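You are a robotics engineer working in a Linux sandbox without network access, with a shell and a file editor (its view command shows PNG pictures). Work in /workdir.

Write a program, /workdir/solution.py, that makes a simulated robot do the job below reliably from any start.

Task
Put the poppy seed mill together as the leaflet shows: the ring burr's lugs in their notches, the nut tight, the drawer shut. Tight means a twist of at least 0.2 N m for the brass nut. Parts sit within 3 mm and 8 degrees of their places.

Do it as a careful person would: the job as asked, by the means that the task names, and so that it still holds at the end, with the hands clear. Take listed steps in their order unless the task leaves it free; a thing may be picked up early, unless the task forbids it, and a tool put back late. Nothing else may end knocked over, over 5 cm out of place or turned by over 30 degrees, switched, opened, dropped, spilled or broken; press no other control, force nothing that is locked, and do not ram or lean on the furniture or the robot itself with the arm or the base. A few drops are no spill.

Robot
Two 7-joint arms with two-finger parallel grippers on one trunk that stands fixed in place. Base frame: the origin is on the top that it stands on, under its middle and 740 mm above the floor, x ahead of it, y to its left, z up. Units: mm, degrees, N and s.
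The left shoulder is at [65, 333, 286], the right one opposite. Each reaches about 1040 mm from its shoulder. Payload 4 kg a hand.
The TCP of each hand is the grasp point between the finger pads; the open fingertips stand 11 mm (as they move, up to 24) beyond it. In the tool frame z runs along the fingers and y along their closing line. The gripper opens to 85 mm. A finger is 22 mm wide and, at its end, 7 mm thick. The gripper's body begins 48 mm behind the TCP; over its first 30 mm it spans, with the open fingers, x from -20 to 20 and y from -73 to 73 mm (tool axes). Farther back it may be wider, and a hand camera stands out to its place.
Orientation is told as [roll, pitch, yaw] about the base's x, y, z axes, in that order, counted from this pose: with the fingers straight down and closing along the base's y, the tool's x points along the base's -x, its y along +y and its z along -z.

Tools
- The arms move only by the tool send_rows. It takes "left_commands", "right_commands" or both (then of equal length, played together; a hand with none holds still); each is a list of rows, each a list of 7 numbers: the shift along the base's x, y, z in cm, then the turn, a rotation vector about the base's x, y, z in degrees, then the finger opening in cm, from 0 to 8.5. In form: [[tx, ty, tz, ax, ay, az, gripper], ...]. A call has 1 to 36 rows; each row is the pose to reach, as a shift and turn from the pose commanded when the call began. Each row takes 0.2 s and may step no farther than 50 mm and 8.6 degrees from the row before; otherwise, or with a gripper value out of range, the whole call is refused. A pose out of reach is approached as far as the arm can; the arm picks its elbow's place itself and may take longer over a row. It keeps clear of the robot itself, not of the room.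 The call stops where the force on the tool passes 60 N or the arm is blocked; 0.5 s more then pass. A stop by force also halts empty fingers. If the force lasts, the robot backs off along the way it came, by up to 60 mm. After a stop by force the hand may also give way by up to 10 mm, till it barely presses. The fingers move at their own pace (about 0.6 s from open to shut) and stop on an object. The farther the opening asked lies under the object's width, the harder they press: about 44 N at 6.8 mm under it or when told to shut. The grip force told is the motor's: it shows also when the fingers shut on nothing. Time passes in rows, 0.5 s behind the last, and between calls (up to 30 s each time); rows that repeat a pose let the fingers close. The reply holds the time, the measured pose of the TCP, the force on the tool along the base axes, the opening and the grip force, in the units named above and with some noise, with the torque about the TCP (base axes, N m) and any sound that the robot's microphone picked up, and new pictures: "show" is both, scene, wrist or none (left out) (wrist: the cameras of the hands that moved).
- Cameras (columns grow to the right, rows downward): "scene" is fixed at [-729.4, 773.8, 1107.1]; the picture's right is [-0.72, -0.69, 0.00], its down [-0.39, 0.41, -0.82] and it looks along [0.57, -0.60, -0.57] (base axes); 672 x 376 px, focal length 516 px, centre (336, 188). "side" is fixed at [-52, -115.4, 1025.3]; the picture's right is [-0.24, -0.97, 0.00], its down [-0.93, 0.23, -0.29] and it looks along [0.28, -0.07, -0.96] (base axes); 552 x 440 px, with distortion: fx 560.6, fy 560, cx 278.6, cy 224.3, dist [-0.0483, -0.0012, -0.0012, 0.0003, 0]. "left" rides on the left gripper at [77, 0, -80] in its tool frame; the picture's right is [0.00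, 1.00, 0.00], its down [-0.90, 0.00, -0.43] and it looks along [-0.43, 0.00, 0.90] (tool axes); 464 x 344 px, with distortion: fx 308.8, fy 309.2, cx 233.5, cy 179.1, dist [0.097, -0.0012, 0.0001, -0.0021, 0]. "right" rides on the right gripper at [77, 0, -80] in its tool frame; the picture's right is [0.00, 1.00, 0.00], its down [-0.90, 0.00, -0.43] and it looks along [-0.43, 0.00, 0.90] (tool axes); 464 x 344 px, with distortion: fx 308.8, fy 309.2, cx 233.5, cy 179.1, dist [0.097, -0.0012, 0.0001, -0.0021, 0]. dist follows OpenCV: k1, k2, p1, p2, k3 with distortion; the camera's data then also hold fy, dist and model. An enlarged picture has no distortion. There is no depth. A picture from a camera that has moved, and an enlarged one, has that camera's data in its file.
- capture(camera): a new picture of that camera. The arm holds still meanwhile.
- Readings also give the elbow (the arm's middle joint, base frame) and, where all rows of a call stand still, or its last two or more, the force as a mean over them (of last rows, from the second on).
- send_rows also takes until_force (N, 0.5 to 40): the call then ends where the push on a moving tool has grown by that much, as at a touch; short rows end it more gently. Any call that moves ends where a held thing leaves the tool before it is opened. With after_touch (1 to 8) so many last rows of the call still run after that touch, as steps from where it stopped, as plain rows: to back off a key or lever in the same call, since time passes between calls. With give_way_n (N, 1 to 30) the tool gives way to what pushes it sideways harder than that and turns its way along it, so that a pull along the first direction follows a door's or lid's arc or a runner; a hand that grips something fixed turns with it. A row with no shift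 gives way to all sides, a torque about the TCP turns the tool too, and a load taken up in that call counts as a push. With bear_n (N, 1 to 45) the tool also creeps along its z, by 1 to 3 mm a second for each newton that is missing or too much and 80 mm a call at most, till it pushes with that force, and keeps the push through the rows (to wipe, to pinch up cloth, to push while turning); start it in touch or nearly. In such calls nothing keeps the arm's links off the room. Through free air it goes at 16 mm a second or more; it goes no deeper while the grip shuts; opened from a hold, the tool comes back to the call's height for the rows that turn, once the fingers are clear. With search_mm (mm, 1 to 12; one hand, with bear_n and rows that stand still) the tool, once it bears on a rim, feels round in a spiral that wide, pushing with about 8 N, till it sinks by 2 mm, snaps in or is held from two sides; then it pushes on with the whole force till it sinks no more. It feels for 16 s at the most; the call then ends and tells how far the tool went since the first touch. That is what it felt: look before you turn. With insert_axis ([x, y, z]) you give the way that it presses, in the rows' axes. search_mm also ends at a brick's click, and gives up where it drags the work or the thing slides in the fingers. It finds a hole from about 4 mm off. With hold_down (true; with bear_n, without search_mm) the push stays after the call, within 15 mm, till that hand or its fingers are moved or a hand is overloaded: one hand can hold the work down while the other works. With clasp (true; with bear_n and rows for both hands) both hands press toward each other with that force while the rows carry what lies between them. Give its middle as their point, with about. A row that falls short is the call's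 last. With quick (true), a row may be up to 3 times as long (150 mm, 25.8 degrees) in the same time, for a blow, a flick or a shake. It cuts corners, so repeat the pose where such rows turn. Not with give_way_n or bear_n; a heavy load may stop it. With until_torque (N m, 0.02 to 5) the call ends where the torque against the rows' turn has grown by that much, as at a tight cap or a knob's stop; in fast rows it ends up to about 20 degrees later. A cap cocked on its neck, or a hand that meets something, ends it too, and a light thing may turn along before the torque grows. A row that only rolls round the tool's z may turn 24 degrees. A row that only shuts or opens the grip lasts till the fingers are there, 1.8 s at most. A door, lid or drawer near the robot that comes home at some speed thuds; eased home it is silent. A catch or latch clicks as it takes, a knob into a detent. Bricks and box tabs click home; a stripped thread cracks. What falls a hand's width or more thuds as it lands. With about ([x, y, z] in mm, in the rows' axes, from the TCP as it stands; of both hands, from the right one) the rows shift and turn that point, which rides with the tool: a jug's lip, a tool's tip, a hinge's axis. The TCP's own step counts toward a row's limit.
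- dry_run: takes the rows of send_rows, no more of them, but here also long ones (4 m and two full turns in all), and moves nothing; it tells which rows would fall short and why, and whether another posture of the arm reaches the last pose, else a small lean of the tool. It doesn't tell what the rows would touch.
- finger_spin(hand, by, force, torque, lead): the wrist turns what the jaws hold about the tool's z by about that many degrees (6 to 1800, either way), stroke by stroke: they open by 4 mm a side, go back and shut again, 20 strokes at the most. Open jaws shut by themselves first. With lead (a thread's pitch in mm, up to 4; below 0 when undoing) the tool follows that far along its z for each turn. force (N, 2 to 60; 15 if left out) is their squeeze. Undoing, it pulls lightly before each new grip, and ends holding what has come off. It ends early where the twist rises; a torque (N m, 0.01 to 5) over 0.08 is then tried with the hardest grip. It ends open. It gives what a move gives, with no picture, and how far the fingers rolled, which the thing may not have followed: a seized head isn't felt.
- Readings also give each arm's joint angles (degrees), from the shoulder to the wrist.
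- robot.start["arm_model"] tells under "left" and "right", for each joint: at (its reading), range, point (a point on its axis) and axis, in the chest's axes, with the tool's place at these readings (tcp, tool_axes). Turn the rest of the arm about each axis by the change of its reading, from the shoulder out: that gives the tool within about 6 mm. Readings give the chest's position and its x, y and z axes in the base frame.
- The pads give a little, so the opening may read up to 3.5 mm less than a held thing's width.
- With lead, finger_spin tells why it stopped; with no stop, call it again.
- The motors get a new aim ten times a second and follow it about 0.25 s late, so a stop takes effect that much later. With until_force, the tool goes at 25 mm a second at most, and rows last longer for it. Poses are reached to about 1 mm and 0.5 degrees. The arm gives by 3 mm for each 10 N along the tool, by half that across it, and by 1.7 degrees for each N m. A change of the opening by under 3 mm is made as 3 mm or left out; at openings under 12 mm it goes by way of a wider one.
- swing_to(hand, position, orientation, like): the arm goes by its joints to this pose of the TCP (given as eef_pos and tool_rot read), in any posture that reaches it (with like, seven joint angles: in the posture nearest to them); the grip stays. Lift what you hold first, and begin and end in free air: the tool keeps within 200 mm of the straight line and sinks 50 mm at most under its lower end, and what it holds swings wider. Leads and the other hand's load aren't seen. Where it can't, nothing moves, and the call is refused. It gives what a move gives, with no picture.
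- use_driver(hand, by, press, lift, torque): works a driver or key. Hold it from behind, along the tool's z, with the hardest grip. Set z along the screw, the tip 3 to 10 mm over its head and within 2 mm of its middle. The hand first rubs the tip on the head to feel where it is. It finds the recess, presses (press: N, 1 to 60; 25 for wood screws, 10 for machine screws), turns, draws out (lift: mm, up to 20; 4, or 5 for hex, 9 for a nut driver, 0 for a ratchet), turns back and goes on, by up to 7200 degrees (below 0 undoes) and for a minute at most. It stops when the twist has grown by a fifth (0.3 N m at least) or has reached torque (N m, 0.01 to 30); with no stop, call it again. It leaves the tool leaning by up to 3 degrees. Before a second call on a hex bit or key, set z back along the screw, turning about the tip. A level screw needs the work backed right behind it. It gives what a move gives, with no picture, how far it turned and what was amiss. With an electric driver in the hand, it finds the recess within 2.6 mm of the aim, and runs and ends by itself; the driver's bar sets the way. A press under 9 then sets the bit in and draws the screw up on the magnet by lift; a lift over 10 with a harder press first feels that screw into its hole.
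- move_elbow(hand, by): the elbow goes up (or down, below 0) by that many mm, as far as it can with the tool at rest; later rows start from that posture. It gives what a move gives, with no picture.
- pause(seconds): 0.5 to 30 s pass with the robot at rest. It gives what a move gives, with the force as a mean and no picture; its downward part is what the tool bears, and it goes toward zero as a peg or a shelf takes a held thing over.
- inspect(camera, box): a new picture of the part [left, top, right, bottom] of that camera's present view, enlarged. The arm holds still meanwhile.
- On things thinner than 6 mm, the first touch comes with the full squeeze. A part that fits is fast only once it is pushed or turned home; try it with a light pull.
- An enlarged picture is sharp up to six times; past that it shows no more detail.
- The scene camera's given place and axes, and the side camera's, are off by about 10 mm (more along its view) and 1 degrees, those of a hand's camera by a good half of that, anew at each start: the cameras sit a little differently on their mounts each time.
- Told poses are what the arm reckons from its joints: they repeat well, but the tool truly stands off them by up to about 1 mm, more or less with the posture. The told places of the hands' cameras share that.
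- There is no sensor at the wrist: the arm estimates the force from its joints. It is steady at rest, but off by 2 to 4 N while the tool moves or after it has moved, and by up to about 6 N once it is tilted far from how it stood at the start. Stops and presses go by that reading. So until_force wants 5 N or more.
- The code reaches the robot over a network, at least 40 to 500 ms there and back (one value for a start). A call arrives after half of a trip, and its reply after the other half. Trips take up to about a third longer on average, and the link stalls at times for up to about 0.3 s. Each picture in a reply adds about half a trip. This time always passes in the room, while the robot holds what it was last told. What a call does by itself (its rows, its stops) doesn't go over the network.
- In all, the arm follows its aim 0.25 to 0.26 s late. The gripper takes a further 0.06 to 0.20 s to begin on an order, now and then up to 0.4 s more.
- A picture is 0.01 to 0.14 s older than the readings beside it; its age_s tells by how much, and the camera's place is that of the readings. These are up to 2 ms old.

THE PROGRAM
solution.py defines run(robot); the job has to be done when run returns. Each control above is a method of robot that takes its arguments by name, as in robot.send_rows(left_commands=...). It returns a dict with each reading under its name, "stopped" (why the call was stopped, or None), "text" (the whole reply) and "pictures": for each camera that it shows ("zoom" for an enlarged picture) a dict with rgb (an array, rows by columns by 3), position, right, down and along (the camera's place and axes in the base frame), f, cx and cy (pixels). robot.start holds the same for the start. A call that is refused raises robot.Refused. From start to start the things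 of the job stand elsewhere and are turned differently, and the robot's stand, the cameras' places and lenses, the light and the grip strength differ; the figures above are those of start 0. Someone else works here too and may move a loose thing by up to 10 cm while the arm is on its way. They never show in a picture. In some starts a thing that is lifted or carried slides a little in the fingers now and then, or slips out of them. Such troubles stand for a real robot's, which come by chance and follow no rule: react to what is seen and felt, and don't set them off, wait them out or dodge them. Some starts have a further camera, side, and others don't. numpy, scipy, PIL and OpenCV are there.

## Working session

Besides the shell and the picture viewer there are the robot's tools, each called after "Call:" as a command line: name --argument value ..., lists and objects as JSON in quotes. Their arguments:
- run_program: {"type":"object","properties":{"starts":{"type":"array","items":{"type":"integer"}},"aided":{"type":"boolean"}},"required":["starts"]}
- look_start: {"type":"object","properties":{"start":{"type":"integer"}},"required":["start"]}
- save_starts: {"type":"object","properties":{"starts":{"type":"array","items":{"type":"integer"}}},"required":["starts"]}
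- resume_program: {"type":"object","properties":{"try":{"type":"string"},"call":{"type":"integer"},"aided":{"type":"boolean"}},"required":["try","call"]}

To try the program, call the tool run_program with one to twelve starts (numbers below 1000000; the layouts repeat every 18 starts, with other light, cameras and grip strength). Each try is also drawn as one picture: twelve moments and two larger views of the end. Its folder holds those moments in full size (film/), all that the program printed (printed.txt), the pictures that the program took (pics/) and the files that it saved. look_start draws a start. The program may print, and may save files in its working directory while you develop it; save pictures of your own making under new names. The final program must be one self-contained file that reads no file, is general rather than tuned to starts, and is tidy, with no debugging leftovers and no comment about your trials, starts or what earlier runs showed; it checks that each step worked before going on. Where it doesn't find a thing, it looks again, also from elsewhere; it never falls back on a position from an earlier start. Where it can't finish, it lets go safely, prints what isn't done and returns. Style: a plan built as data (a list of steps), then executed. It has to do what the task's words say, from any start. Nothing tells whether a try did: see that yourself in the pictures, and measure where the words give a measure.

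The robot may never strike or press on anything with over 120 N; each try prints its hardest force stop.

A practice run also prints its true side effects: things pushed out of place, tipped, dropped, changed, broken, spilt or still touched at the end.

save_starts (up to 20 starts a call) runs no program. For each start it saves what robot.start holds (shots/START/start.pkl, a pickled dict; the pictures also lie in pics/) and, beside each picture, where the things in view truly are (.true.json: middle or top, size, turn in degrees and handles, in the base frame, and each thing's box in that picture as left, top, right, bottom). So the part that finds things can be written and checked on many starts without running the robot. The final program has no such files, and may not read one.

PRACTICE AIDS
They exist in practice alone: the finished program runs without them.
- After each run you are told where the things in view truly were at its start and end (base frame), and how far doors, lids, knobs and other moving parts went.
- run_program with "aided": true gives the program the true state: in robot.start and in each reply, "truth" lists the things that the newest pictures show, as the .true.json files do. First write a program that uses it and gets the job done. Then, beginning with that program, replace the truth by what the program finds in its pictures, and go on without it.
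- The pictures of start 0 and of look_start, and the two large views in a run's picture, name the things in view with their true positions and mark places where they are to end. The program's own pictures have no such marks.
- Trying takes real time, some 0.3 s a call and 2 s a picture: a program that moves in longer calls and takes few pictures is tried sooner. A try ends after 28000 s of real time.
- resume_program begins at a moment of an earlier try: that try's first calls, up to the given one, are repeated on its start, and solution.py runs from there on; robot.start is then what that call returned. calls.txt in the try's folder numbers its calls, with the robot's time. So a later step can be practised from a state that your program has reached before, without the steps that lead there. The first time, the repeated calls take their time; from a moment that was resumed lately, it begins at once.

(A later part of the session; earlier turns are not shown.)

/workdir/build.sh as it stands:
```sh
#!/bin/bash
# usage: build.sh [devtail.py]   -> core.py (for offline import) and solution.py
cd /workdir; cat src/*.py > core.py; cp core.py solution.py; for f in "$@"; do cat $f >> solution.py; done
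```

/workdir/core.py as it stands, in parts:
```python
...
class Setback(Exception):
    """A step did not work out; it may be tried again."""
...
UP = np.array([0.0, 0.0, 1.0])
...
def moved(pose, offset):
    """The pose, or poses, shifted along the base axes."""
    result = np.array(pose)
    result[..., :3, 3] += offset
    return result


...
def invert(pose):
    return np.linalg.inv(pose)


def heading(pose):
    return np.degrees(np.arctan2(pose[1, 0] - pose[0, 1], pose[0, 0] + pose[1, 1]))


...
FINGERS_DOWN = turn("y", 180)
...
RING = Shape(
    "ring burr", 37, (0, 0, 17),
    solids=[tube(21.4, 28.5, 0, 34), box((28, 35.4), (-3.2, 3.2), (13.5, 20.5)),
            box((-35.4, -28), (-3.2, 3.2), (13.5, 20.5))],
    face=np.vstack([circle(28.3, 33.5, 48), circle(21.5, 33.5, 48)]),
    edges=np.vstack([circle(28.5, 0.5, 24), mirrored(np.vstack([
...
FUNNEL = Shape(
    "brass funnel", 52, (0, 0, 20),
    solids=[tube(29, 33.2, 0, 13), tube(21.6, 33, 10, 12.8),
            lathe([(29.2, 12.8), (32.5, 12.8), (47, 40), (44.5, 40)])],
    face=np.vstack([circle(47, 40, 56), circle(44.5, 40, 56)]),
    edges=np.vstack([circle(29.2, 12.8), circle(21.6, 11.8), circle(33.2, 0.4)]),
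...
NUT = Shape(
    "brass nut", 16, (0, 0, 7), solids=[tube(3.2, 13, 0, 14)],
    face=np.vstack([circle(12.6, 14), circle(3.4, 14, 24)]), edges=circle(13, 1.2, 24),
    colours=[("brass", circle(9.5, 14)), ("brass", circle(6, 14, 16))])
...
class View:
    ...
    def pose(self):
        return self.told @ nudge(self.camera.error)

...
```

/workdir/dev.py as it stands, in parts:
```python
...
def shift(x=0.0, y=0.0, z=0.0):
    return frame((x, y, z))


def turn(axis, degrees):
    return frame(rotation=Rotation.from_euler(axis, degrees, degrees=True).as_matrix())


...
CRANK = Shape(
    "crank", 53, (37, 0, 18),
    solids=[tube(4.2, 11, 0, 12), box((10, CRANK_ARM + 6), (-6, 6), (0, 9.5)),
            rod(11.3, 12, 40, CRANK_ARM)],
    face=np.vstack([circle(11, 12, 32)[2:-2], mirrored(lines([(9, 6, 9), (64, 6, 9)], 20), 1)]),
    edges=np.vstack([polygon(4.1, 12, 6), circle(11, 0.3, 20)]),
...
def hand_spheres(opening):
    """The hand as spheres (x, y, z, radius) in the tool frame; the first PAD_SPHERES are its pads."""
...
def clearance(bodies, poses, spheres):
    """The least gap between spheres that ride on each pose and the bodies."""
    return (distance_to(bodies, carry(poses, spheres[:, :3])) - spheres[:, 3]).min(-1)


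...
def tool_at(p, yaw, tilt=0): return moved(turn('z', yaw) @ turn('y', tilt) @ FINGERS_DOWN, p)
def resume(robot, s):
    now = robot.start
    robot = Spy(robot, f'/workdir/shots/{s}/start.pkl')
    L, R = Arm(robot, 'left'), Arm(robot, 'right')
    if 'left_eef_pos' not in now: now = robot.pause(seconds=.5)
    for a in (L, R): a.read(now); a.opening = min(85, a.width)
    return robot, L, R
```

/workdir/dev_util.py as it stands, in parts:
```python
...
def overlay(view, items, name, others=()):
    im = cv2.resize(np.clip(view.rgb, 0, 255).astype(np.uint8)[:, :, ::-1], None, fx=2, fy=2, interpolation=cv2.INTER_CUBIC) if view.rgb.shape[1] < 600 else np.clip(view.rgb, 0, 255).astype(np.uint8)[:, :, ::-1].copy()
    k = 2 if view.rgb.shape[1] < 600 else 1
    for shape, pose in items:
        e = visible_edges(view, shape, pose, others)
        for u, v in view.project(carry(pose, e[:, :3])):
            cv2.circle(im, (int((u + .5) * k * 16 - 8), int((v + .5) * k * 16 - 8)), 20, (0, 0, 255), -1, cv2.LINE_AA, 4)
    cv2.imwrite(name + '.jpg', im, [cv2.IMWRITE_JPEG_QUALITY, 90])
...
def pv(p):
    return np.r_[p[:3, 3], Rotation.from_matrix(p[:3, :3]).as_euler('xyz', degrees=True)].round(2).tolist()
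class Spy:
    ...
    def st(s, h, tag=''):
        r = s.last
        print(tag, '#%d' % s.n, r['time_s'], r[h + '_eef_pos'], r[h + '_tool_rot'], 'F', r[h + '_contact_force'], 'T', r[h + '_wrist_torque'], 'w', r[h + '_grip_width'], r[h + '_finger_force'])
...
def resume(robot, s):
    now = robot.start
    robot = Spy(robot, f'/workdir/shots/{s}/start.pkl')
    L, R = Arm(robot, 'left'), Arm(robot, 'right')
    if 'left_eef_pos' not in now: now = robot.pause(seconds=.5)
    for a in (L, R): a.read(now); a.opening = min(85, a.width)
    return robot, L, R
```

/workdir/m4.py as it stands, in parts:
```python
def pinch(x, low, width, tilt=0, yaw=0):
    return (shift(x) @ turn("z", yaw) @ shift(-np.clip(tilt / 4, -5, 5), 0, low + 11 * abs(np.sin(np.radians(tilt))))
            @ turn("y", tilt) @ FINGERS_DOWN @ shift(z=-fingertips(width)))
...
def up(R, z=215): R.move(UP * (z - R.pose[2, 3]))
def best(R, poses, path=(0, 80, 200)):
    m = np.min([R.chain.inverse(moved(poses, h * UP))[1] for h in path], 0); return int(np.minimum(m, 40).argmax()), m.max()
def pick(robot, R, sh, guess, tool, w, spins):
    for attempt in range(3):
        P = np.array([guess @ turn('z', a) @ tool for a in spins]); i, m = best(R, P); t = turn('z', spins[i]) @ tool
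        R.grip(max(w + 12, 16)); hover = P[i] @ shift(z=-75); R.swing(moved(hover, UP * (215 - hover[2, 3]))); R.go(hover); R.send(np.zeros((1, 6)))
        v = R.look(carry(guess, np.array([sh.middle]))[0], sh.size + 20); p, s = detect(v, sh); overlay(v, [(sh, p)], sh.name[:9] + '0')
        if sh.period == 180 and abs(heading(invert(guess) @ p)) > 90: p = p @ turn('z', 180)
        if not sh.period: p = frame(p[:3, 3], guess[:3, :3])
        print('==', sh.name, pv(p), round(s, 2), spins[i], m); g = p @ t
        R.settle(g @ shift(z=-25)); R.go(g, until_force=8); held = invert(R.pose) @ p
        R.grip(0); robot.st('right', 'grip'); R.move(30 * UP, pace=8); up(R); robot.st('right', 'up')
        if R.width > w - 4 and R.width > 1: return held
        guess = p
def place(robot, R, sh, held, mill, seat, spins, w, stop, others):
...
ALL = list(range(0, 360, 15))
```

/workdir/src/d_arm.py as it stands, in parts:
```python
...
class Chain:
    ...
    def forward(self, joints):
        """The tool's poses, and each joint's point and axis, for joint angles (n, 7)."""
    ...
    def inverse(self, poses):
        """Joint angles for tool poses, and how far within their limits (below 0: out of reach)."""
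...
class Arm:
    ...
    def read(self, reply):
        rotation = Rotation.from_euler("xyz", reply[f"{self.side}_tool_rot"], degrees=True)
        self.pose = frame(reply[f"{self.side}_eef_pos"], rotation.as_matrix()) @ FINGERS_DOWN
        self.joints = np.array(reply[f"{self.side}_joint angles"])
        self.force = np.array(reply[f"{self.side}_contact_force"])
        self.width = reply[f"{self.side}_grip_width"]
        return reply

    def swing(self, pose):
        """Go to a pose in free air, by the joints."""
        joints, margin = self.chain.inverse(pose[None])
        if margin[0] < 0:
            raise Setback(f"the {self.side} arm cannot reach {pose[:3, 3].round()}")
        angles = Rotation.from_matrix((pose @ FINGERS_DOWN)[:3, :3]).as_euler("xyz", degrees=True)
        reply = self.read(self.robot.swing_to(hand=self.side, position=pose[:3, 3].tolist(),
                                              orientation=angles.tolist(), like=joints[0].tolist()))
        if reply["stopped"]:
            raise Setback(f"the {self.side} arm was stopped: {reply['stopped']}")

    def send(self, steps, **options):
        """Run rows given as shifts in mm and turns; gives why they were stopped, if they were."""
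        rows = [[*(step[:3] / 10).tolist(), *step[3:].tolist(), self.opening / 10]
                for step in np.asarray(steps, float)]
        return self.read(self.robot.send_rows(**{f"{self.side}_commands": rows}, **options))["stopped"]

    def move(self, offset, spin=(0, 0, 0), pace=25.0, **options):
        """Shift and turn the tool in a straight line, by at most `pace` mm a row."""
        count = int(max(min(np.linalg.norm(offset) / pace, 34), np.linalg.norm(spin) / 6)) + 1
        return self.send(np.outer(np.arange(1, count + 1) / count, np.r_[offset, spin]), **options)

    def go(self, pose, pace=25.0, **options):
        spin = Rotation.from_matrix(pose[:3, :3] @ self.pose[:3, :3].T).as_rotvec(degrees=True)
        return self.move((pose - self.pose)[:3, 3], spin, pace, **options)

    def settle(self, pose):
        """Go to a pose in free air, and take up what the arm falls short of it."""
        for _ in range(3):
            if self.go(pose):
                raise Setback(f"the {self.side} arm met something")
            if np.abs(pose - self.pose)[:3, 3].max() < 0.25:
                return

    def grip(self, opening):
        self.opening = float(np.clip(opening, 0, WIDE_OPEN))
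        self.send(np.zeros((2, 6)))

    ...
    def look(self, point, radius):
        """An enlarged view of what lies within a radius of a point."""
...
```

View /workdir/runs/014_start7/film.png

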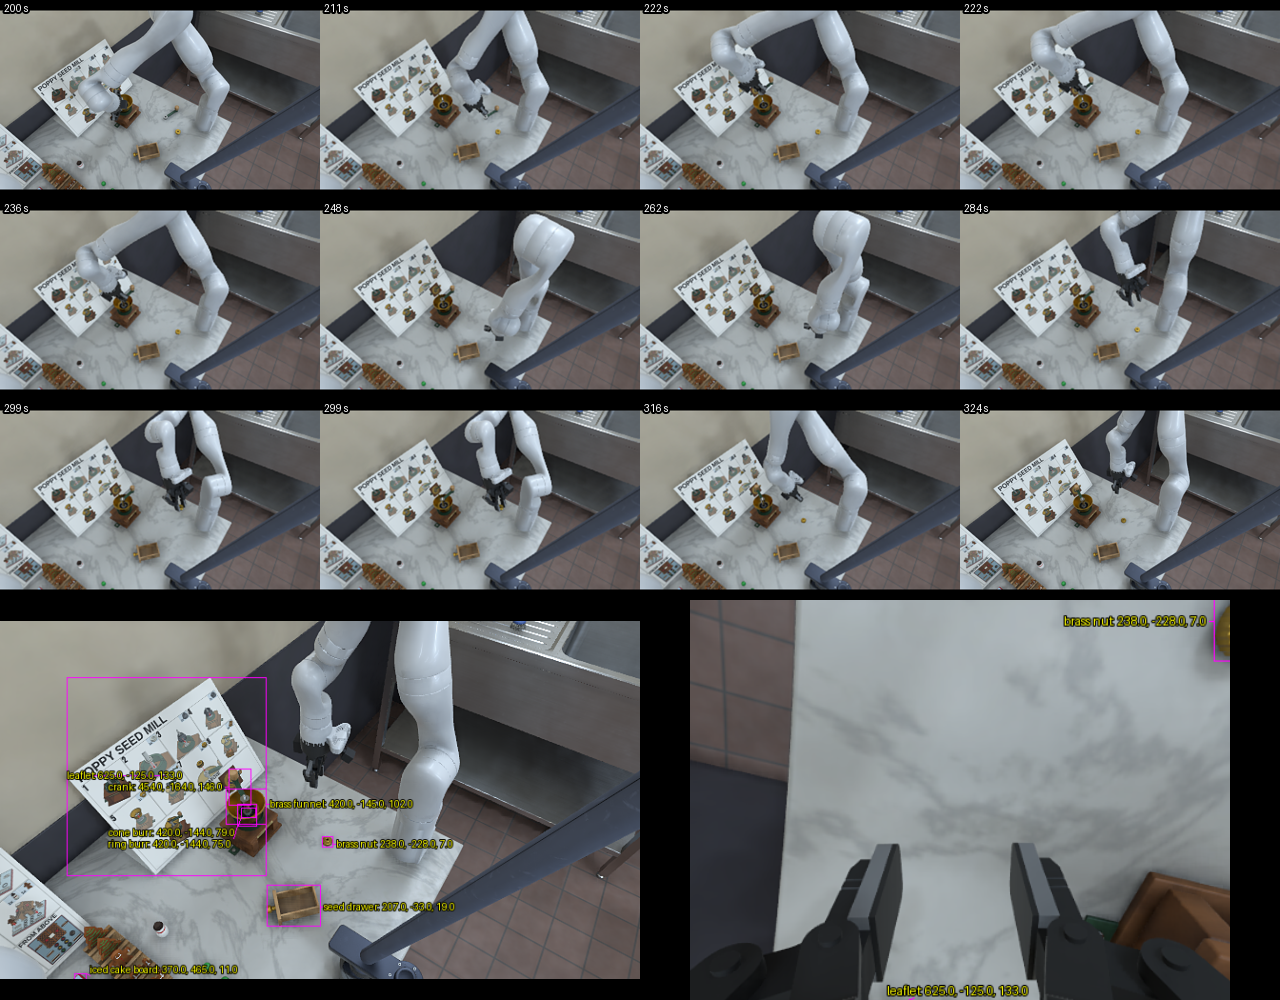

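```bash
cd /workdir; tail -16 runs/014_start7/calls.txt; ls runs/014_start7 runs/014_start7/film
```

```text
174 288.9 s send_rows
175 289.6 s send_rows
176 294.7 s send_rows
177 295.9 s send_rows
178 297.2 s send_rows
179 299.2 s send_rows
180 311.1 s swing_to
181 313.1 s send_rows
182 315.0 s send_rows
183 316.2 s send_rows
184 318.3 s send_rows
185 319.3 s send_rows
186 321.4 s swing_to
187 322.9 s send_rows
188 323.7 s send_rows
189 323.7 s inspect
runs/014_start7:
calls.txt
film
film.png
pics
printed.txt
solution.py

runs/014_start7/film:
00_200s.png
01_211s.png
02_222s.png
03_222s.png
04_236s.png
05_248s.png
06_262s.png
07_284s.png
08_299s.png
09_299s.png
10_316s.png
11_324s.png
```

```bash
cd /workdir; sed -i "s/a.read(now); a.opening = min(85, a.width)/a.read(now); a.opening = 0 if now[a.side + '_finger_force'] > 5 else min(85, a.width)/" dev_util.py; ./build.sh dev_util.py m4.py; cp solution.py dev.py; python3 - <<'EOF'
from dev import *
mill=shift(419.28,-144.34); cr=[(mill@shift(z=128)@turn('z',-90),CRANK.solids)]
for z in (208,180,150,120,90,60,26): print(z,clearance(cr,tool_at((341,-325,z),75,25)[None],hand_spheres(26)))
EOF
```

```text
208 [99.81]
180 [75.63]
150 [52.24]
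120 [35.48]
90 [31.35]
60 [29.66]
26 [19.98]
```

```bash
cd /workdir
python3 - <<'EOF'
s=open('src/d_arm.py').read()
i=s.index('    def swing(self, pose):'); j=s.index('    def send(self')
s=s[:i]+'''    def swing(self, joints):
        """Go to joint angles in free air, in legs short enough to need no detour."""
        poses = self.chain.forward(np.linspace(self.joints, joints, 13))[0]
        path = poses[:, :3, 3]
        chord = np.linspace(path[0], path[-1], 13)
        if np.linalg.norm(path - chord, axis=1).max() > 130 or path[:, 2].min() < chord[:, 2].min() - 30:
            self.swing((self.joints + joints) / 2)
            return self.swing(joints)
        angles = Rotation.from_matrix((poses[-1] @ FINGERS_DOWN)[:3, :3]).as_euler("xyz", degrees=True)
        reply = self.read(self.robot.swing_to(hand=self.side, position=path[-1].tolist(),
                                              orientation=angles.tolist(), like=joints.tolist()))
        if reply["stopped"]:
            raise Setback(f"the {self.side} arm was stopped: {reply['stopped']}")

'''+s[j:]
open('src/d_arm.py','w').write(s)
s=open('m4.py').read()
s=s.replace("R.swing(","sw(R, ")+'''def sw(R, pose):
    q, m = R.chain.inverse(pose[None]); assert m[0] > 0, 'unreachable'; R.swing(q[0])
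'''
open('m4.py','w').write(s)
EOF
cat > m7.py <<'EOF'
def run(robot):
    robot, L, R = resume(robot, 7)
    R.camera.error = np.array([1.46, 4.65, -2.43, -.39, .22, .21]); R.camera.calibrated = True
    mill = shift(419.28, -144.34) @ turn('z', .1); others = [(mill @ shift(z=82), FUNNEL.solids), (mill @ shift(z=58), RING.solids), (mill @ shift(z=128) @ turn('z', -90), CRANK.solids)]
    held = pick(robot, R, NUT, shift(141.2, -210.4), pinch(0, 2, 26, -25), 26, ALL)
    P = np.array([shift(330, -330) @ turn('z', a) @ invert(held) for a in ALL]); i, m = best(R, P)
    sw(R, moved(P[i], 180 * UP))
    R.go(moved(P[i], 10 * UP)); R.move(-12 * UP, pace=2, until_force=7); robot.st('right', 'put'); print(pv(R.pose @ held)); R.grip(38); up(R)
    held = pick(robot, R, NUT, shift(330, -330), pinch(0, 2, 26), 26, ALL)
    held, S = place(robot, R, NUT, held, mill, shift(z=140), (0, 45, 90, 135, 180, 225, 270, 315), 26, 19, others)
    for d in ([.3, 0, 0], [.3, 0, 0], [.3, 0, 0], [-.3, 0, 0], [-.3, 0, 0], [-.3, 0, 0], [0, .5, 0], [0, .5, 0], [0, -.5, 0], [0, -.5, 0], [0, 0, 0], [0, 0, 0], [0, 0, 1], [0, 0, 1], [0, 0, -1], [0, 0, -1]):
        p = R.pose[:3, 3].copy(); R.move(np.array(d, float)); print(d, R.pose[:3, 3] - p)
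    R.settle(moved(S @ invert(held), 17 * UP)); robot.st('right', 'settled'); print('   part', pv(invert(S) @ R.pose @ held))
    r = R.move(UP * -16, pace=1, until_force=6); robot.st('right', 'in'); print('   part', pv(invert(S) @ R.pose @ held))
    v = R.look(mill[:3, 3] + 155 * UP, 25); overlay(v, [(NUT, R.pose @ held)], 'nut5'); print(robot.truth.get(NUT.name), R.joints)
EOF
./build.sh dev_util.py m4.py m7.py; sed -n 139,144p runs/013_start7/calls.txt
```

```text
139 235.6 s inspect
140 236.8 s send_rows
141 237.7 s send_rows
142 238.7 s send_rows
143 238.8 s inspect
144 240.0 s send_rows
```

Call:
resume_program --try "013_start7" --call 142 --aided true

```text
start 7: the program ran to its end; ended at 322 s after 60 calls; force stops 0; side effects: mill nut is still touched; picture: runs/015_start7/film.png
truly, at the start (base frame, mm): thrust washer middle [223.0, -205.0, 4.0], turned -66.0 degrees; cone burr middle [311.0, -215.0, 13.0], turned -96.0 degrees; ring burr middle [401.0, -306.0, 17.0], turned -49.0 degrees; brass funnel middle [392.0, 66.0, 20.0], turned -69.0 degrees; crank middle [227.0, -286.0, 21.0], turned -109.0 degrees; seed drawer middle [207.0, -33.0, 19.0], turned 138.0 degrees; brass nut middle [142.0, -211.0, 7.0], turned -143.0 degrees; leaflet middle [625.0, -125.0, 133.0], turned -91.0 degrees; sugar snowman middle [410.0, 175.0, 24.0], turned -90.0 degrees; gingerbread tree middle [502.0, 265.0, 50.0], turned -90.0 degrees
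truly, at the end (base frame, mm): cone burr middle [420.0, -144.0, 79.0], turned -149.0 degrees; ring burr middle [420.0, -144.0, 75.0], turned 88.0 degrees; brass funnel middle [420.0, -145.0, 102.0], turned -108.0 degrees; crank middle [420.0, -184.0, 145.0], turned -90.0 degrees; seed drawer middle [207.0, -33.0, 19.0], turned 138.0 degrees; brass nut middle [420.0, -145.0, 153.0], turned -25.0 degrees; leaflet middle [625.0, -125.0, 133.0], turned -91.0 degrees; sugar snowman middle [410.0, 175.0, 24.0], turned -90.0 degrees; green gumdrop middle [275.0, 176.0, 9.0], turned -90.0 degrees; gingerbread wall middle [414.0, 705.0, 40.0], turned -90.0 degrees; gingerbread roof middle [265.0, 672.0, 10.0], turned -90.0 degrees; iced cake board middle [370.0, 465.0, 11.0], turned -90.0 degrees; gingerbread man middle [418.0, 265.0, 44.0], turned -90.0 degrees; gingerbread tree middle [460.0, 265.0, 50.0], turned -90.0 degrees; yellow gumdrop middle [275.0, 228.0, 9.0], turned -90.0 degrees; biscuit rack middle [435.0, 705.0, 10.0], turned -90.0 degrees
== brass nut [140.9, -209.99, -0.0, 0.0, 0.0, 0.0] 0.82 240 6.927767156590676
grip #10 255.4 [143.0, -205.2, 27.5] [0.0, -25.1, -119.9] F [-1.2, -1.2, 0.8] T [0.02, -0.31, 0.04] w 26.8 23.1
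up #12 258.7 [142.9, -204.9, 214.9] [0.1, -25.1, -120.0] F [-0.1, -0.5, -0.6] T [0.1, -0.02, -0.04] w 26.8 23.5
put #15 266.0 [335.1, -329.1, 27.0] [0.1, -24.9, 179.8] F [-0.8, -1.4, 2.8] T [0.15, 0.06, -0.05] w 26.8 22.7
[330.04, -329.79, -0.72, 0.13, -0.18, -60.26]
== brass nut [328.46, -328.53, 0.0, 0.0, 0.0, 0.0] 0.82 15 5.755812529578975
grip #27 287.1 [327.8, -328.1, 26.1] [0.1, -0.1, 14.9] F [1.1, -0.9, 1.1] T [-0.06, 0.07, 0.14] w 26.8 22.5
up #29 290.4 [327.3, -328.6, 215.2] [0.4, -0.1, 15.0] F [0.9, -0.4, -0.5] T [-0.02, 0.14, -0.02] w 26.8 23.0
in hand [-0.27, -0.36, -0.7, 0.8, 1.52, 0.01] 0.73
mill [-0.19, 0.32, 0.01, 0.0, 0.0, 0.21] 0.48
in #39 304.4 [421.4, -144.9, 185.0] [-1.3, -1.7, -164.7] F [-0.2, -0.8, 0.1] T [0.06, -0.06, 0.02] w 26.8 22.3
   part [-0.4, -0.35, 18.56, -0.11, -0.48, 0.28]
[0.3, 0, 0] [0.  0.  0.2]
[0.3, 0, 0] [ 0.5 -0.8  0.1]
[0.3, 0, 0] [-0.1  0.1 -0.1]
[-0.3, 0, 0] [0. 0. 0.]
[-0.3, 0, 0] [0. 0. 0.]
[-0.3, 0, 0] [-0.4  0.3  0.2]
[0, 0.5, 0] [-0.3  0.5  0.5]
[0, 0.5, 0] [ 0.   0.  -0.1]
[0, -0.5, 0] [0. 0. 0.]
[0, -0.5, 0] [0. 0. 0.]
[0, 0, 0] [0. 0. 0.]
[0, 0, 0] [0. 0. 0.]
[0, 0, 1] [0.2 0.  0.8]
[0, 0, 1] [ 0.1 -0.1  1.1]
[0, 0, -1] [ 0.   0.1 -1.4]
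[0, 0, -1] [-0.1 -0.1 -1.1]
settled #58 318.7 [419.9, -144.4, 183.4] [-1.2, -1.4, -164.8] F [1.4, -0.2, 0.2] T [0.04, 0.3, -0.06] w 26.8 22.5
   part [0.95, -0.84, 16.95, -0.09, -0.17, 0.18]
    #59 send_rows stopped in row 16 (right hand): the force on the tool changed by as much as was asked; the commanded pose now lies on the row's line, as far along as the tool got
in #59 322.4 [420.2, -144.7, 171.8] [-1.2, -1.4, -164.8] F [0.1, -0.3, 1.8] T [0.14, -0.03, 0.04] w 26.8 22.7
   part [0.65, -0.54, 5.35, -0.09, -0.17, 0.18]
{'name': 'brass nut', 'centre': [420.0, -145.0, 153.0], 'size': [27.0, 27.0, 14.0], 'yaw': -25.0, 'tilt': 0, 'foot_top_z': [146.0, 160.0]} [ 25.   22.8  -1.3 105.1  -1.2  53.3 -10.3]
```

```bash
cd /workdir; cut -c1-220 runs/015_start7/printed.txt | head -12; tail -3 runs/015_start7/calls.txt
```

```text
== brass nut [140.9, -209.99, -0.0, 0.0, 0.0, 0.0] 0.82 240 6.927767156590676
grip #10 255.4 [143.0, -205.2, 27.5] [0.0, -25.1, -119.9] F [-1.2, -1.2, 0.8] T [0.02, -0.31, 0.04] w 26.8 23.1
up #12 258.7 [142.9, -204.9, 214.9] [0.1, -25.1, -120.0] F [-0.1, -0.5, -0.6] T [0.1, -0.02, -0.04] w 26.8 23.5
put #15 266.0 [335.1, -329.1, 27.0] [0.1, -24.9, 179.8] F [-0.8, -1.4, 2.8] T [0.15, 0.06, -0.05] w 26.8 22.7
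[330.04, -329.79, -0.72, 0.13, -0.18, -60.26]
== brass nut [328.46, -328.53, 0.0, 0.0, 0.0, 0.0] 0.82 15 5.755812529578975
grip #27 287.1 [327.8, -328.1, 26.1] [0.1, -0.1, 14.9] F [1.1, -0.9, 1.1] T [-0.06, 0.07, 0.14] w 26.8 22.5
up #29 290.4 [327.3, -328.6, 215.2] [0.4, -0.1, 15.0] F [0.9, -0.4, -0.5] T [-0.02, 0.14, -0.02] w 26.8 23.0
in hand [-0.27, -0.36, -0.7, 0.8, 1.52, 0.01] 0.73
mill [-0.19, 0.32, 0.01, 0.0, 0.0, 0.21] 0.48
in #39 304.4 [421.4, -144.9, 185.0] [-1.3, -1.7, -164.7] F [-0.2, -0.8, 0.1] T [0.06, -0.06, 0.02] w 26.8 22.3
   part [-0.4, -0.35, 18.56, -0.11, -0.48, 0.28]
200 318.7 s send_rows
201 322.4 s send_rows
202 322.4 s inspect
```

```bash
cd /workdir; cat > m8.py <<'EOF'
def run(robot):
    robot, L, R = resume(robot, 7)
    R.camera.error = np.array([1.46, 4.65, -2.43, -.39, .22, .21]); R.camera.calibrated = True
    mill = shift(419.28, -144.34) @ turn('z', .1)
    for by in (360, 720, 1800, 720):
        rep = R.read(robot.finger_spin(hand='right', by=by, force=15, torque=0.35, lead=1)); robot.st('right', 'spin'); print([k for k in rep if not k.startswith(('left', 'right'))], rep['stopped'], R.joints[6])
        v = R.look(mill[:3, 3] + 150 * UP, 30); overlay(v, [], f'spin{robot.n}'); print(robot.truth.get(NUT.name), robot.truth.get(CRANK.name))
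EOF
./build.sh dev_util.py m4.py m8.py
```

```text
(no output)
```

Call:
resume_program --try "015_start7" --call 201 --aided true

```text
start 7: the program ran to its end; ended at 538 s after 8 calls; force stops 0; side effects: none; picture: runs/016_start7/film.png
truly, at the start (base frame, mm): thrust washer middle [223.0, -205.0, 4.0], turned -66.0 degrees; cone burr middle [311.0, -215.0, 13.0], turned -96.0 degrees; ring burr middle [401.0, -306.0, 17.0], turned -49.0 degrees; brass funnel middle [392.0, 66.0, 20.0], turned -69.0 degrees; crank middle [227.0, -286.0, 21.0], turned -109.0 degrees; seed drawer middle [207.0, -33.0, 19.0], turned 138.0 degrees; brass nut middle [142.0, -211.0, 7.0], turned -143.0 degrees; leaflet middle [625.0, -125.0, 133.0], turned -91.0 degrees; sugar snowman middle [410.0, 175.0, 24.0], turned -90.0 degrees; gingerbread tree middle [502.0, 265.0, 50.0], turned -90.0 degrees
truly, at the end (base frame, mm): cone burr middle [420.0, -144.0, 79.0], turned -149.0 degrees; ring burr middle [420.0, -144.0, 75.0], turned 88.0 degrees; brass funnel middle [420.0, -145.0, 102.0], turned -108.0 degrees; crank middle [412.0, -182.0, 148.0], turned -102.0 degrees; seed drawer middle [207.0, -33.0, 19.0], turned 138.0 degrees; brass nut middle [420.0, -145.0, 147.0], turned -39.0 degrees; leaflet middle [625.0, -125.0, 133.0], turned -91.0 degrees; sugar snowman middle [410.0, 175.0, 24.0], turned -90.0 degrees; green gumdrop middle [275.0, 176.0, 9.0], turned -90.0 degrees; green gumdrop middle [225.0, 176.0, 9.0], turned -90.0 degrees; gingerbread man middle [418.0, 265.0, 44.0], turned -90.0 degrees; gingerbread wall middle [414.0, 705.0, 40.0], turned -90.0 degrees; yellow gumdrop middle [275.0, 228.0, 9.0], turned -90.0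 degrees; gingerbread tree middle [460.0, 265.0, 50.0], turned -90.0 degrees; gingerbread fence middle [376.0, 265.0, 29.0], turned -90.0 degrees; gingerbread tree middle [502.0, 265.0, 50.0], turned -90.0 degrees
    #1 finger_spin fingers rolled: 360.0 | strokes: 3
spin #1 347.4 [419.3, -145.0, 169.3] [1.2, 1.5, 15.2] F [-0.6, -0.4, 0.4] T [-0.1, -0.22, 0.06] w 40.9 0.1
['stopped', 'text', 'time_s', 'chest position', 'chest axes', 'fingers rolled', 'strokes', 'truth', 'pictures'] None -160.3
{'name': 'brass nut', 'centre': [420.0, -145.0, 152.0], 'size': [27.0, 27.0, 14.0], 'yaw': -23.0, 'tilt': 0, 'foot_top_z': [145.0, 159.0]} {'name': 'crank', 'centre': [420.0, -184.0, 145.0], 'size': [96.0, 23.0, 41.0], 'yaw': -90.0, 'tilt': 5, 'foot_top_z': [120.0, 170.0]}
    #3 finger_spin fingers rolled: 720.0 | strokes: 5
spin #3 406.9 [419.5, -145.2, 165.3] [1.7, 1.0, 15.0] F [0.7, -0.2, 0.3] T [-0.16, -0.21, 0.07] w 40.3 0.2
['stopped', 'text', 'time_s', 'chest position', 'chest axes', 'fingers rolled', 'strokes', 'truth', 'pictures'] None -160.0
{'name': 'brass nut', 'centre': [420.0, -145.0, 150.0], 'size': [27.0, 27.0, 14.0], 'yaw': -30.0, 'tilt': 0, 'foot_top_z': [143.0, 157.0]} {'name': 'crank', 'centre': [420.0, -184.0, 145.0], 'size': [96.0, 23.0, 41.0], 'yaw': -90.0, 'tilt': 5, 'foot_top_z': [120.0, 170.0]}
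    #5 finger_spin fingers rolled: 750.0 | strokes: 5
spin #5 467.4 [420.3, -145.2, 162.5] [1.3, 1.7, -14.8] F [0.7, -0.2, 1.1] T [0.08, 0.08, -0.01] w 39.2 0.1
['stopped', 'text', 'time_s', 'chest position', 'chest axes', 'fingers rolled', 'strokes', 'truth', 'pictures'] None -175.1
{'name': 'brass nut', 'centre': [420.0, -145.0, 148.0], 'size': [27.0, 27.0, 14.0], 'yaw': -60.0, 'tilt': 0, 'foot_top_z': [141.0, 155.0]} {'name': 'crank', 'centre': [420.0, -184.0, 146.0], 'size': [96.0, 23.0, 41.0], 'yaw': -90.0, 'tilt': 4, 'foot_top_z': [123.0, 170.0]}
    #7 finger_spin fingers rolled: 420.0 | strokes: 6 | stopped: the grip shut on nothing
spin #7 537.7 [410.6, -119.2, 155.2] [-2.6, 1.2, -99.5] F [1.5, 0.1, 0.6] T [-0.08, 0.18, 0.0] w 0.0 18.4
['stopped', 'text', 'time_s', 'chest position', 'chest axes', 'fingers rolled', 'strokes', 'truth', 'pictures'] the grip shut on nothing 77.4
{'name': 'brass nut', 'centre': [420.0, -145.0, 147.0], 'size': [27.0, 27.0, 14.0], 'yaw': -39.0, 'tilt': 0, 'foot_top_z': [140.0, 154.0]} {'name': 'crank', 'centre': [412.0, -182.0, 148.0], 'size': [96.0, 23.0, 41.0], 'yaw': -102.0, 'tilt': 0, 'foot_top_z': [128.0, 169.0]}
```

```bash
cd /workdir; cat runs/016_start7/printed.txt | head -12
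```

```text
    #1 finger_spin fingers rolled: 360.0 | strokes: 3
spin #1 347.4 [419.3, -145.0, 169.3] [1.2, 1.5, 15.2] F [-0.6, -0.4, 0.4] T [-0.1, -0.22, 0.06] w 40.9 0.1
['stopped', 'text', 'time_s', 'chest position', 'chest axes', 'fingers rolled', 'strokes', 'truth', 'pictures'] None -160.3
{'name': 'brass nut', 'centre': [420.0, -145.0, 152.0], 'size': [27.0, 27.0, 14.0], 'yaw': -23.0, 'tilt': 0, 'foot_top_z': [145.0, 159.0]} {'name': 'crank', 'centre': [420.0, -184.0, 145.0], 'size': [96.0, 23.0, 41.0], 'yaw': -90.0, 'tilt': 5, 'foot_top_z': [120.0, 170.0]}
    #3 finger_spin fingers rolled: 720.0 | strokes: 5
spin #3 406.9 [419.5, -145.2, 165.3] [1.7, 1.0, 15.0] F [0.7, -0.2, 0.3] T [-0.16, -0.21, 0.07] w 40.3 0.2
['stopped', 'text', 'time_s', 'chest position', 'chest axes', 'fingers rolled', 'strokes', 'truth', 'pictures'] None -160.0
{'name': 'brass nut', 'centre': [420.0, -145.0, 150.0], 'size': [27.0, 27.0, 14.0], 'yaw': -30.0, 'tilt': 0, 'foot_top_z': [143.0, 157.0]} {'name': 'crank', 'centre': [420.0, -184.0, 145.0], 'size': [96.0, 23.0, 41.0], 'yaw': -90.0, 'tilt': 5, 'foot_top_z': [120.0, 170.0]}
    #5 finger_spin fingers rolled: 750.0 | strokes: 5
spin #5 467.4 [420.3, -145.2, 162.5] [1.3, 1.7, -14.8] F [0.7, -0.2, 1.1] T [0.08, 0.08, -0.01] w 39.2 0.1
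['stopped', 'text', 'time_s', 'chest position', 'chest axes', 'fingers rolled', 'strokes', 'truth', 'pictures'] None -175.1
{'name': 'brass nut', 'centre': [420.0, -145.0, 148.0], 'size': [27.0, 27.0, 14.0], 'yaw': -60.0, 'tilt': 0, 'foot_top_z': [141.0, 155.0]} {'name': 'crank', 'centre': [420.0, -184.0, 146.0], 'size': [96.0, 23.0, 41.0], 'yaw': -90.0, 'tilt': 4, 'foot_top_z': [123.0, 170.0]}
```

```bash
cd /workdir
cat > m8.py <<'EOF'
def run(robot):
    robot, L, R = resume(robot, 7)
    R.camera.error = np.array([1.46, 4.65, -2.43, -.39, .22, .21]); R.camera.calibrated = True
    mill = shift(419.28, -144.34) @ turn('z', .1); z = 146.0
    def tr():
        v = R.look(mill[:3, 3] + 150 * UP, 30); n, c = robot.truth.get(NUT.name), robot.truth.get(CRANK.name); print('    nut', n['foot_top_z'], n['yaw'], 'crank', c['yaw'], c['tilt'], c['centre']); return v
    def roll(deg, dz=0, step=24, **kw):
        n = int(np.ceil(abs(deg) / step)); return R.send(np.outer(np.arange(1, n + 1) / n, [0, 0, dz, 0, 0, deg]), **kw)
    R.grip(38); yaw = heading(R.pose @ FINGERS_DOWN)
    R.go(tool_at(mill[:3, 3] + UP * (z + 4 + 23.6), yaw)); roll(115 - R.joints[6]); robot.st('right', 'start'); print(R.joints)
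    for k in range(9):
        R.grip(0); robot.st('right', 'grip'); r = roll(-230, until_torque=0.3); robot.st('right', 'turned'); print(R.joints); tr(); z -= 230 / 360
        if r: break
        R.grip(38); roll(115 - R.joints[6]); R.go(tool_at(mill[:3, 3] + UP * (z + 4 + 23.6), heading(R.pose @ FINGERS_DOWN)))
EOF
./build.sh dev_util.py m4.py m8.py
```

```text
(no output)
```

Call:
resume_program --try "015_start7" --call 201 --aided true

```text
start 7: the program ran to its end; ended at 429 s after 57 calls; force stops 0; side effects: none; picture: runs/017_start7/film.png
truly, at the start (base frame, mm): thrust washer middle [223.0, -205.0, 4.0], turned -66.0 degrees; cone burr middle [311.0, -215.0, 13.0], turned -96.0 degrees; ring burr middle [401.0, -306.0, 17.0], turned -49.0 degrees; brass funnel middle [392.0, 66.0, 20.0], turned -69.0 degrees; crank middle [227.0, -286.0, 21.0], turned -109.0 degrees; seed drawer middle [207.0, -33.0, 19.0], turned 138.0 degrees; brass nut middle [142.0, -211.0, 7.0], turned -143.0 degrees; leaflet middle [625.0, -125.0, 133.0], turned -91.0 degrees; sugar snowman middle [410.0, 175.0, 24.0], turned -90.0 degrees; gingerbread tree middle [502.0, 265.0, 50.0], turned -90.0 degrees
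truly, at the end (base frame, mm): cone burr middle [420.0, -144.0, 79.0], turned -149.0 degrees; ring burr middle [420.0, -144.0, 75.0], turned 88.0 degrees; brass funnel middle [420.0, -145.0, 102.0], turned -108.0 degrees; crank middle [420.0, -183.0, 148.0], turned -90.0 degrees; seed drawer middle [207.0, -33.0, 19.0], turned 138.0 degrees; brass nut middle [420.0, -145.0, 147.0], turned 80.0 degrees; leaflet middle [625.0, -125.0, 133.0], turned -91.0 degrees; sugar snowman middle [410.0, 175.0, 24.0], turned -90.0 degrees; green gumdrop middle [275.0, 176.0, 9.0], turned -90.0 degrees; gingerbread wall middle [414.0, 705.0, 40.0], turned -90.0 degrees; green gumdrop middle [225.0, 176.0, 9.0], turned -90.0 degrees; gingerbread roof middle [265.0, 672.0, 10.0], turned -90.0 degrees; iced cake board middle [370.0, 465.0, 11.0], turned -90.0 degrees; gingerbread man middle [418.0, 265.0, 44.0], turned -90.0 degrees; gingerbread tree middle [460.0, 265.0, 50.0], turned -90.0 degrees; yellow gumdrop middle [275.0, 228.0, 9.0], turned -90.0 degrees
0.01] w 25.9 22.9
[ 77.6  58.6  98.5 107.9 -57.3  87.3 -95.4]
    nut [145.0, 159.0] -112.0 crank -90.0 5 [420.0, -184.0, 145.0]
grip #16 350.2 [419.4, -143.8, 172.8] [0.1, 0.1, -96.8] F [4.2, -1.2, 1.3] T [0.06, 0.09, -0.12] w 25.9 22.9
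turned #17 355.6 [418.4, -145.4, 171.5] [0.3, 0.1, 32.8] F [0.4, -7.2, -4.8] T [0.15, 0.17, 0.0] w 25.9 22.5
[  77.4   54.9   94.6  108.1  -55.3   83.6 -117.1]
    nut [144.0, 158.0] 18.0 crank -90.0 5 [420.0, -184.0, 145.0]
grip #22 363.1 [419.5, -144.5, 171.3] [-0.1, -0.2, -94.6] F [2.8, -0.3, 1.0] T [-0.02, 0.06, -0.07] w 26.8 22.6
turned #23 368.1 [418.8, -144.7, 170.4] [0.1, -0.3, 35.2] F [2.1, -6.2, -3.3] T [0.14, 0.15, 0.06] w 26.5 22.8
[  77.6   54.6   94.4  108.5  -55.3   82.8 -114.7]
    nut [143.0, 157.0] 143.0 crank -90.0 5 [420.0, -184.0, 145.0]
grip #28 375.7 [419.4, -144.2, 170.9] [0.0, -0.2, -94.3] F [2.5, -1.5, 0.5] T [0.18, -0.16, 0.06] w 26.8 22.7
turned #29 379.0 [418.6, -145.0, 169.3] [-0.1, 0.0, 35.5] F [0.5, -7.4, -1.4] T [-0.04, 0.13, -0.08] w 26.8 22.8
[  77.7   54.9   94.4  108.4  -55.3   82.9 -114.5]
    nut [143.0, 157.0] -88.0 crank -90.0 5 [420.0, -184.0, 145.0]
grip #34 386.3 [419.3, -144.4, 170.7] [0.0, 0.1, -94.5] F [3.7, -1.2, 0.9] T [-0.07, 0.02, -0.07] w 26.8 22.8
turned #35 390.1 [419.3, -144.7, 169.3] [-0.1, -0.3, 35.1] F [4.0, -5.1, -1.7] T [-0.06, -0.01, -0.06] w 25.9 22.6
[  77.7   54.9   94.5  108.6  -55.6   82.8 -114.7]
    nut [142.0, 156.0] 49.0 crank -90.0 5 [420.0, -184.0, 145.0]
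grip #40 397.1 [419.5, -143.7, 169.3] [0.0, 0.1, -95.0] F [3.7, -0.1, 0.5] T [-0.21, -0.08, 0.09] w 26.8 22.4
turned #41 400.4 [418.3, -145.2, 168.3] [-0.2, 0.1, 34.9] F [0.7, -6.6, -3.5] T [-0.06, 0.16, 0.15] w 26.8 22.6
[  77.7   55.3   94.6  108.5  -55.4   83.  -115. ]
    nut [142.0, 156.0] 177.0 crank -90.0 5 [420.0, -184.0, 145.0]
grip #46 408.1 [419.5, -143.9, 169.3] [0.3, -0.4, -94.3] F [3.3, -1.1, 0.3] T [0.04, 0.03, -0.05] w 26.8 23.3
turned #47 412.4 [418.6, -145.2, 168.3] [-0.2, -0.2, 35.6] F [2.8, -5.8, -4.5] T [0.14, 0.04, 0.11] w 26.8 23.0
[  77.7   55.2   94.6  108.7  -55.6   82.8 -114.2]
    nut [141.0, 155.0] -50.0 crank -90.0 4 [420.0, -184.0, 146.0]
grip #52 420.1 [419.6, -143.9, 168.8] [0.2, -0.2, -94.9] F [3.5, -0.3, 2.0] T [0.02, -0.23, 0.05] w 25.9 22.7
turned #53 423.5 [418.2, -145.4, 167.3] [-0.1, -0.4, 34.9] F [3.6, -3.9, -3.9] T [-0.2, 0.07, 0.07] w 25.9 23.1
[  77.7   55.3   94.7  109.   -56.    82.8 -114.5]
    nut [140.0, 154.0] 80.0 crank -90.0 1 [420.0, -183.0, 148.0]
```

```bash
cd /workdir; cat runs/017_start7/printed.txt | head -22 | cut -c1-200; tail -2 runs/017_start7/calls.txt
```

```text
start #3 328.4 [420.1, -144.3, 173.6] [0.2, 0.0, -37.0] F [1.8, -1.3, 0.3] T [0.18, 0.25, 0.01] w 38.0 0.0
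[-18.6  62.1 -95.6 104.6  61.8  87.9  56.2]
grip #4 329.6 [419.6, -144.6, 173.6] [0.1, 0.0, -37.0] F [-1.2, -1.5, 2.0] T [-0.04, 0.1, 0.1] w 25.9 22.5
turned #5 332.9 [419.0, -145.1, 171.4] [0.1, 0.1, 92.8] F [-1.1, -6.1, -5.5] T [-0.06, 0.1, 0.11] w 25.9 23.1
[ 73.5  37.   71.7 107.8 -38.9  65.  -74.2]
    nut [145.0, 159.0] 109.0 crank -90.0 5 [420.0, -184.0, 145.0]
grip #10 340.0 [419.7, -144.3, 173.2] [-0.4, 0.1, -77.3] F [2.9, -0.1, 0.0] T [0.09, -0.03, 0.11] w 26.8 23.0
turned #11 343.3 [419.3, -144.4, 172.4] [-0.4, 0.2, 52.6] F [2.3, -5.0, -2.2] T [-0.07, 0.21, -0.01] w 25.9 22.9
[ 77.6  58.6  98.5 107.9 -57.3  87.3 -95.4]
    nut [145.0, 159.0] -112.0 crank -90.0 5 [420.0, -184.0, 145.0]
grip #16 350.2 [419.4, -143.8, 172.8] [0.1, 0.1, -96.8] F [4.2, -1.2, 1.3] T [0.06, 0.09, -0.12] w 25.9 22.9
turned #17 355.6 [418.4, -145.4, 171.5] [0.3, 0.1, 32.8] F [0.4, -7.2, -4.8] T [0.15, 0.17, 0.0] w 25.9 22.5
[  77.4   54.9   94.6  108.1  -55.3   83.6 -117.1]
    nut [144.0, 158.0] 18.0 crank -90.0 5 [420.0, -184.0, 145.0]
grip #22 363.1 [419.5, -144.5, 171.3] [-0.1, -0.2, -94.6] F [2.8, -0.3, 1.0] T [-0.02, 0.06, -0.07] w 26.8 22.6
turned #23 368.1 [418.8, -144.7, 170.4] [0.1, -0.3, 35.2] F [2.1, -6.2, -3.3] T [0.14, 0.15, 0.06] w 26.5 22.8
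[  77.6   54.6   94.4  108.5  -55.3   82.8 -114.7]
    nut [143.0, 157.0] 143.0 crank -90.0 5 [420.0, -184.0, 145.0]
grip #28 375.7 [419.4, -144.2, 170.9] [0.0, -0.2, -94.3] F [2.5, -1.5, 0.5] T [0.18, -0.16, 0.06] w 26.8 22.7
turned #29 379.0 [418.6, -145.0, 169.3] [-0.1, 0.0, 35.5] F [0.5, -7.4, -1.4] T [-0.04, 0.13, -0.08] w 26.8 22.8
[  77.7   54.9   94.4  108.4  -55.3   82.9 -114.5]
    nut [143.0, 157.0] -88.0 crank -90.0 5 [420.0, -184.0, 145.0]
257 428.6 s send_rows
258 429.4 s send_rows
```

```bash
cd /workdir; cat > m8.py <<'EOF'
def run(robot):
    robot, L, R = resume(robot, 7)
    R.camera.error = np.array([1.46, 4.65, -2.43, -.39, .22, .21]); R.camera.calibrated = True
    mill = shift(419.28, -144.34) @ turn('z', .1); z = 140.0
    def tr():
        v = R.look(mill[:3, 3] + 150 * UP, 30); n, c = robot.truth.get(NUT.name), robot.truth.get(CRANK.name); print('    nut', n['foot_top_z'], n['yaw'], 'crank', c['yaw'], c['tilt'], c['centre']); return v
    def roll(deg, dz=0, step=24, **kw):
        n = int(np.ceil(abs(deg) / step)); return R.send(np.outer(np.arange(1, n + 1) / n, [0, 0, dz, 0, 0, deg]), **kw)
    print(R.joints); up(R, 230); sw(R, tool_at(mill[:3, 3] + 230 * UP, -140)); print(R.joints)
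    for step in (8, 24):
        for d in (40, 40, 40, -120, -40, -40, -40, 120): roll(d, step=step); print(step, d, R.joints, robot.last['time_s'])
        sw(R, tool_at(mill[:3, 3] + 230 * UP, -140))
    roll(30, step=8); R.go(tool_at(mill[:3, 3] + UP * (z + 4 + 23.6), heading(R.pose @ FINGERS_DOWN)))
    R.grip(0); tr()
    for k in range(12):
        r = roll(-12, step=4); robot.st('right', 'turned'); tr()
        if abs(robot.last['right_wrist_torque'][2]) > .6: break
    R.grip(38); robot.st('right', 'open'); tr()
EOF
./build.sh dev_util.py m4.py m8.py
```

```text
(no output)
```

Call:
resume_program --try "017_start7" --call 258 --aided true

```text
start 7: the program ran to its end; ended at 485 s after 51 calls; force stops 0; side effects: none; picture: runs/018_start7/film.png
truly, at the start (base frame, mm): thrust washer middle [223.0, -205.0, 4.0], turned -66.0 degrees; cone burr middle [311.0, -215.0, 13.0], turned -96.0 degrees; ring burr middle [401.0, -306.0, 17.0], turned -49.0 degrees; brass funnel middle [392.0, 66.0, 20.0], turned -69.0 degrees; crank middle [227.0, -286.0, 21.0], turned -109.0 degrees; seed drawer middle [207.0, -33.0, 19.0], turned 138.0 degrees; brass nut middle [142.0, -211.0, 7.0], turned -143.0 degrees; leaflet middle [625.0, -125.0, 133.0], turned -91.0 degrees; sugar snowman middle [410.0, 175.0, 24.0], turned -90.0 degrees; gingerbread tree middle [502.0, 265.0, 50.0], turned -90.0 degrees
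truly, at the end (base frame, mm): cone burr middle [420.0, -144.0, 79.0], turned -149.0 degrees; ring burr middle [420.0, -144.0, 75.0], turned 88.0 degrees; brass funnel middle [420.0, -145.0, 102.0], turned -108.0 degrees; crank middle [420.0, -183.0, 148.0], turned -91.0 degrees; seed drawer middle [207.0, -33.0, 19.0], turned 138.0 degrees; brass nut middle [420.0, -145.0, 147.0], turned -41.0 degrees; leaflet middle [625.0, -125.0, 133.0], turned -91.0 degrees; sugar snowman middle [410.0, 175.0, 24.0], turned -90.0 degrees; green gumdrop middle [275.0, 176.0, 9.0], turned -90.0 degrees; gingerbread wall middle [414.0, 705.0, 40.0], turned -90.0 degrees; green gumdrop middle [225.0, 176.0, 9.0], turned -90.0 degrees; gingerbread roof middle [265.0, 672.0, 10.0], turned -90.0 degrees; iced cake board middle [370.0, 465.0, 11.0], turned -90.0 degrees; gingerbread man middle [418.0, 265.0, 44.0], turned -90.0 degrees; gingerbread tree middle [460.0, 265.0, 50.0], turned -90.0 degrees; yellow gumdrop middle [275.0, 228.0, 9.0], turned -90.0 degrees
5  66.4 -43.5] 459.8
24 -40 [ 79.5  40.   87.4 102.3 -40.9  78.6 -63.6] 460.8
24 120 [ 26.5  17.6  -0.7 100.4   0.1  62.1  12.9] 462.9
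    nut [140.0, 154.0] 80.0 crank -90.0 1 [420.0, -183.0, 148.0]
turned #26 468.7 [419.0, -144.3, 167.1] [0.1, 0.0, -121.8] F [0.1, 0.4, 0.6] T [-0.14, -0.03, 0.04] w 26.5 23.0
    nut [140.0, 154.0] 68.0 crank -90.0 1 [420.0, -183.0, 148.0]
turned #28 469.9 [419.0, -144.3, 167.1] [0.1, 0.0, -134.1] F [1.2, -0.1, 0.9] T [-0.06, 0.1, 0.05] w 26.5 22.9
    nut [140.0, 154.0] 56.0 crank -91.0 1 [420.0, -183.0, 148.0]
turned #30 471.1 [419.0, -144.3, 167.0] [0.1, 0.0, -145.8] F [0.3, -1.4, 0.3] T [0.22, 0.13, 0.0] w 26.5 22.1
    nut [140.0, 154.0] 45.0 crank -91.0 1 [420.0, -183.0, 148.0]
turned #32 472.4 [419.2, -144.4, 167.0] [-0.2, 0.0, -158.0] F [1.6, -0.2, 0.7] T [-0.08, 0.07, -0.04] w 26.5 22.4
    nut [140.0, 154.0] 34.0 crank -91.0 1 [420.0, -183.0, 148.0]
turned #34 473.6 [419.2, -144.5, 167.0] [-0.2, 0.0, -170.0] F [1.8, -1.1, 1.4] T [0.18, 0.14, 0.01] w 26.5 22.9
    nut [140.0, 154.0] 22.0 crank -91.0 0 [420.0, -183.0, 148.0]
turned #36 474.8 [419.2, -144.5, 166.9] [-0.2, 0.0, 178.1] F [0.6, 0.2, 1.3] T [-0.26, 0.1, -0.03] w 26.5 22.4
    nut [140.0, 154.0] 10.0 crank -91.0 0 [420.0, -183.0, 148.0]
turned #38 476.1 [419.2, -144.6, 166.9] [-0.2, 0.0, 166.1] F [0.4, -0.1, 0.5] T [-0.13, -0.12, 0.15] w 26.5 22.8
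    nut [140.0, 154.0] -2.0 crank -91.0 0 [420.0, -183.0, 148.0]
turned #40 477.3 [419.1, -144.7, 166.8] [-0.2, 0.0, 154.0] F [0.9, 0.0, 1.3] T [-0.12, 0.12, 0.11] w 26.5 22.5
    nut [140.0, 154.0] -14.0 crank -91.0 0 [420.0, -183.0, 149.0]
turned #42 479.3 [419.0, -144.6, 166.8] [-0.1, 0.0, 142.2] F [1.5, -0.7, 1.2] T [0.06, 0.1, 0.04] w 26.5 22.8
    nut [140.0, 154.0] -25.0 crank -91.0 0 [420.0, -183.0, 148.0]
turned #44 480.5 [419.1, -144.8, 166.9] [-0.1, 0.0, 130.5] F [0.2, -0.2, -0.3] T [0.15, -0.02, 0.25] w 25.9 22.4
    nut [140.0, 154.0] -34.0 crank -91.0 0 [420.0, -183.0, 148.0]
turned #46 481.7 [418.9, -144.6, 166.9] [-0.1, 0.1, 118.6] F [1.6, -0.8, -0.1] T [-0.04, 0.16, 0.23] w 26.5 22.3
    nut [140.0, 154.0] -41.0 crank -91.0 0 [420.0, -183.0, 148.0]
turned #48 483.1 [418.9, -144.8, 167.4] [0.1, 0.0, 106.2] F [-0.2, -0.9, 0.2] T [-0.16, -0.05, 0.19] w 26.8 22.8
    nut [140.0, 154.0] -41.0 crank -91.0 0 [420.0, -183.0, 148.0]
open #50 485.0 [418.9, -144.8, 167.1] [0.1, 0.0, 106.1] F [1.0, 0.0, 0.9] T [-0.27, 0.0, 0.11] w 38.0 0.0
    nut [140.0, 154.0] -41.0 crank -91.0 0 [420.0, -183.0, 148.0]
```

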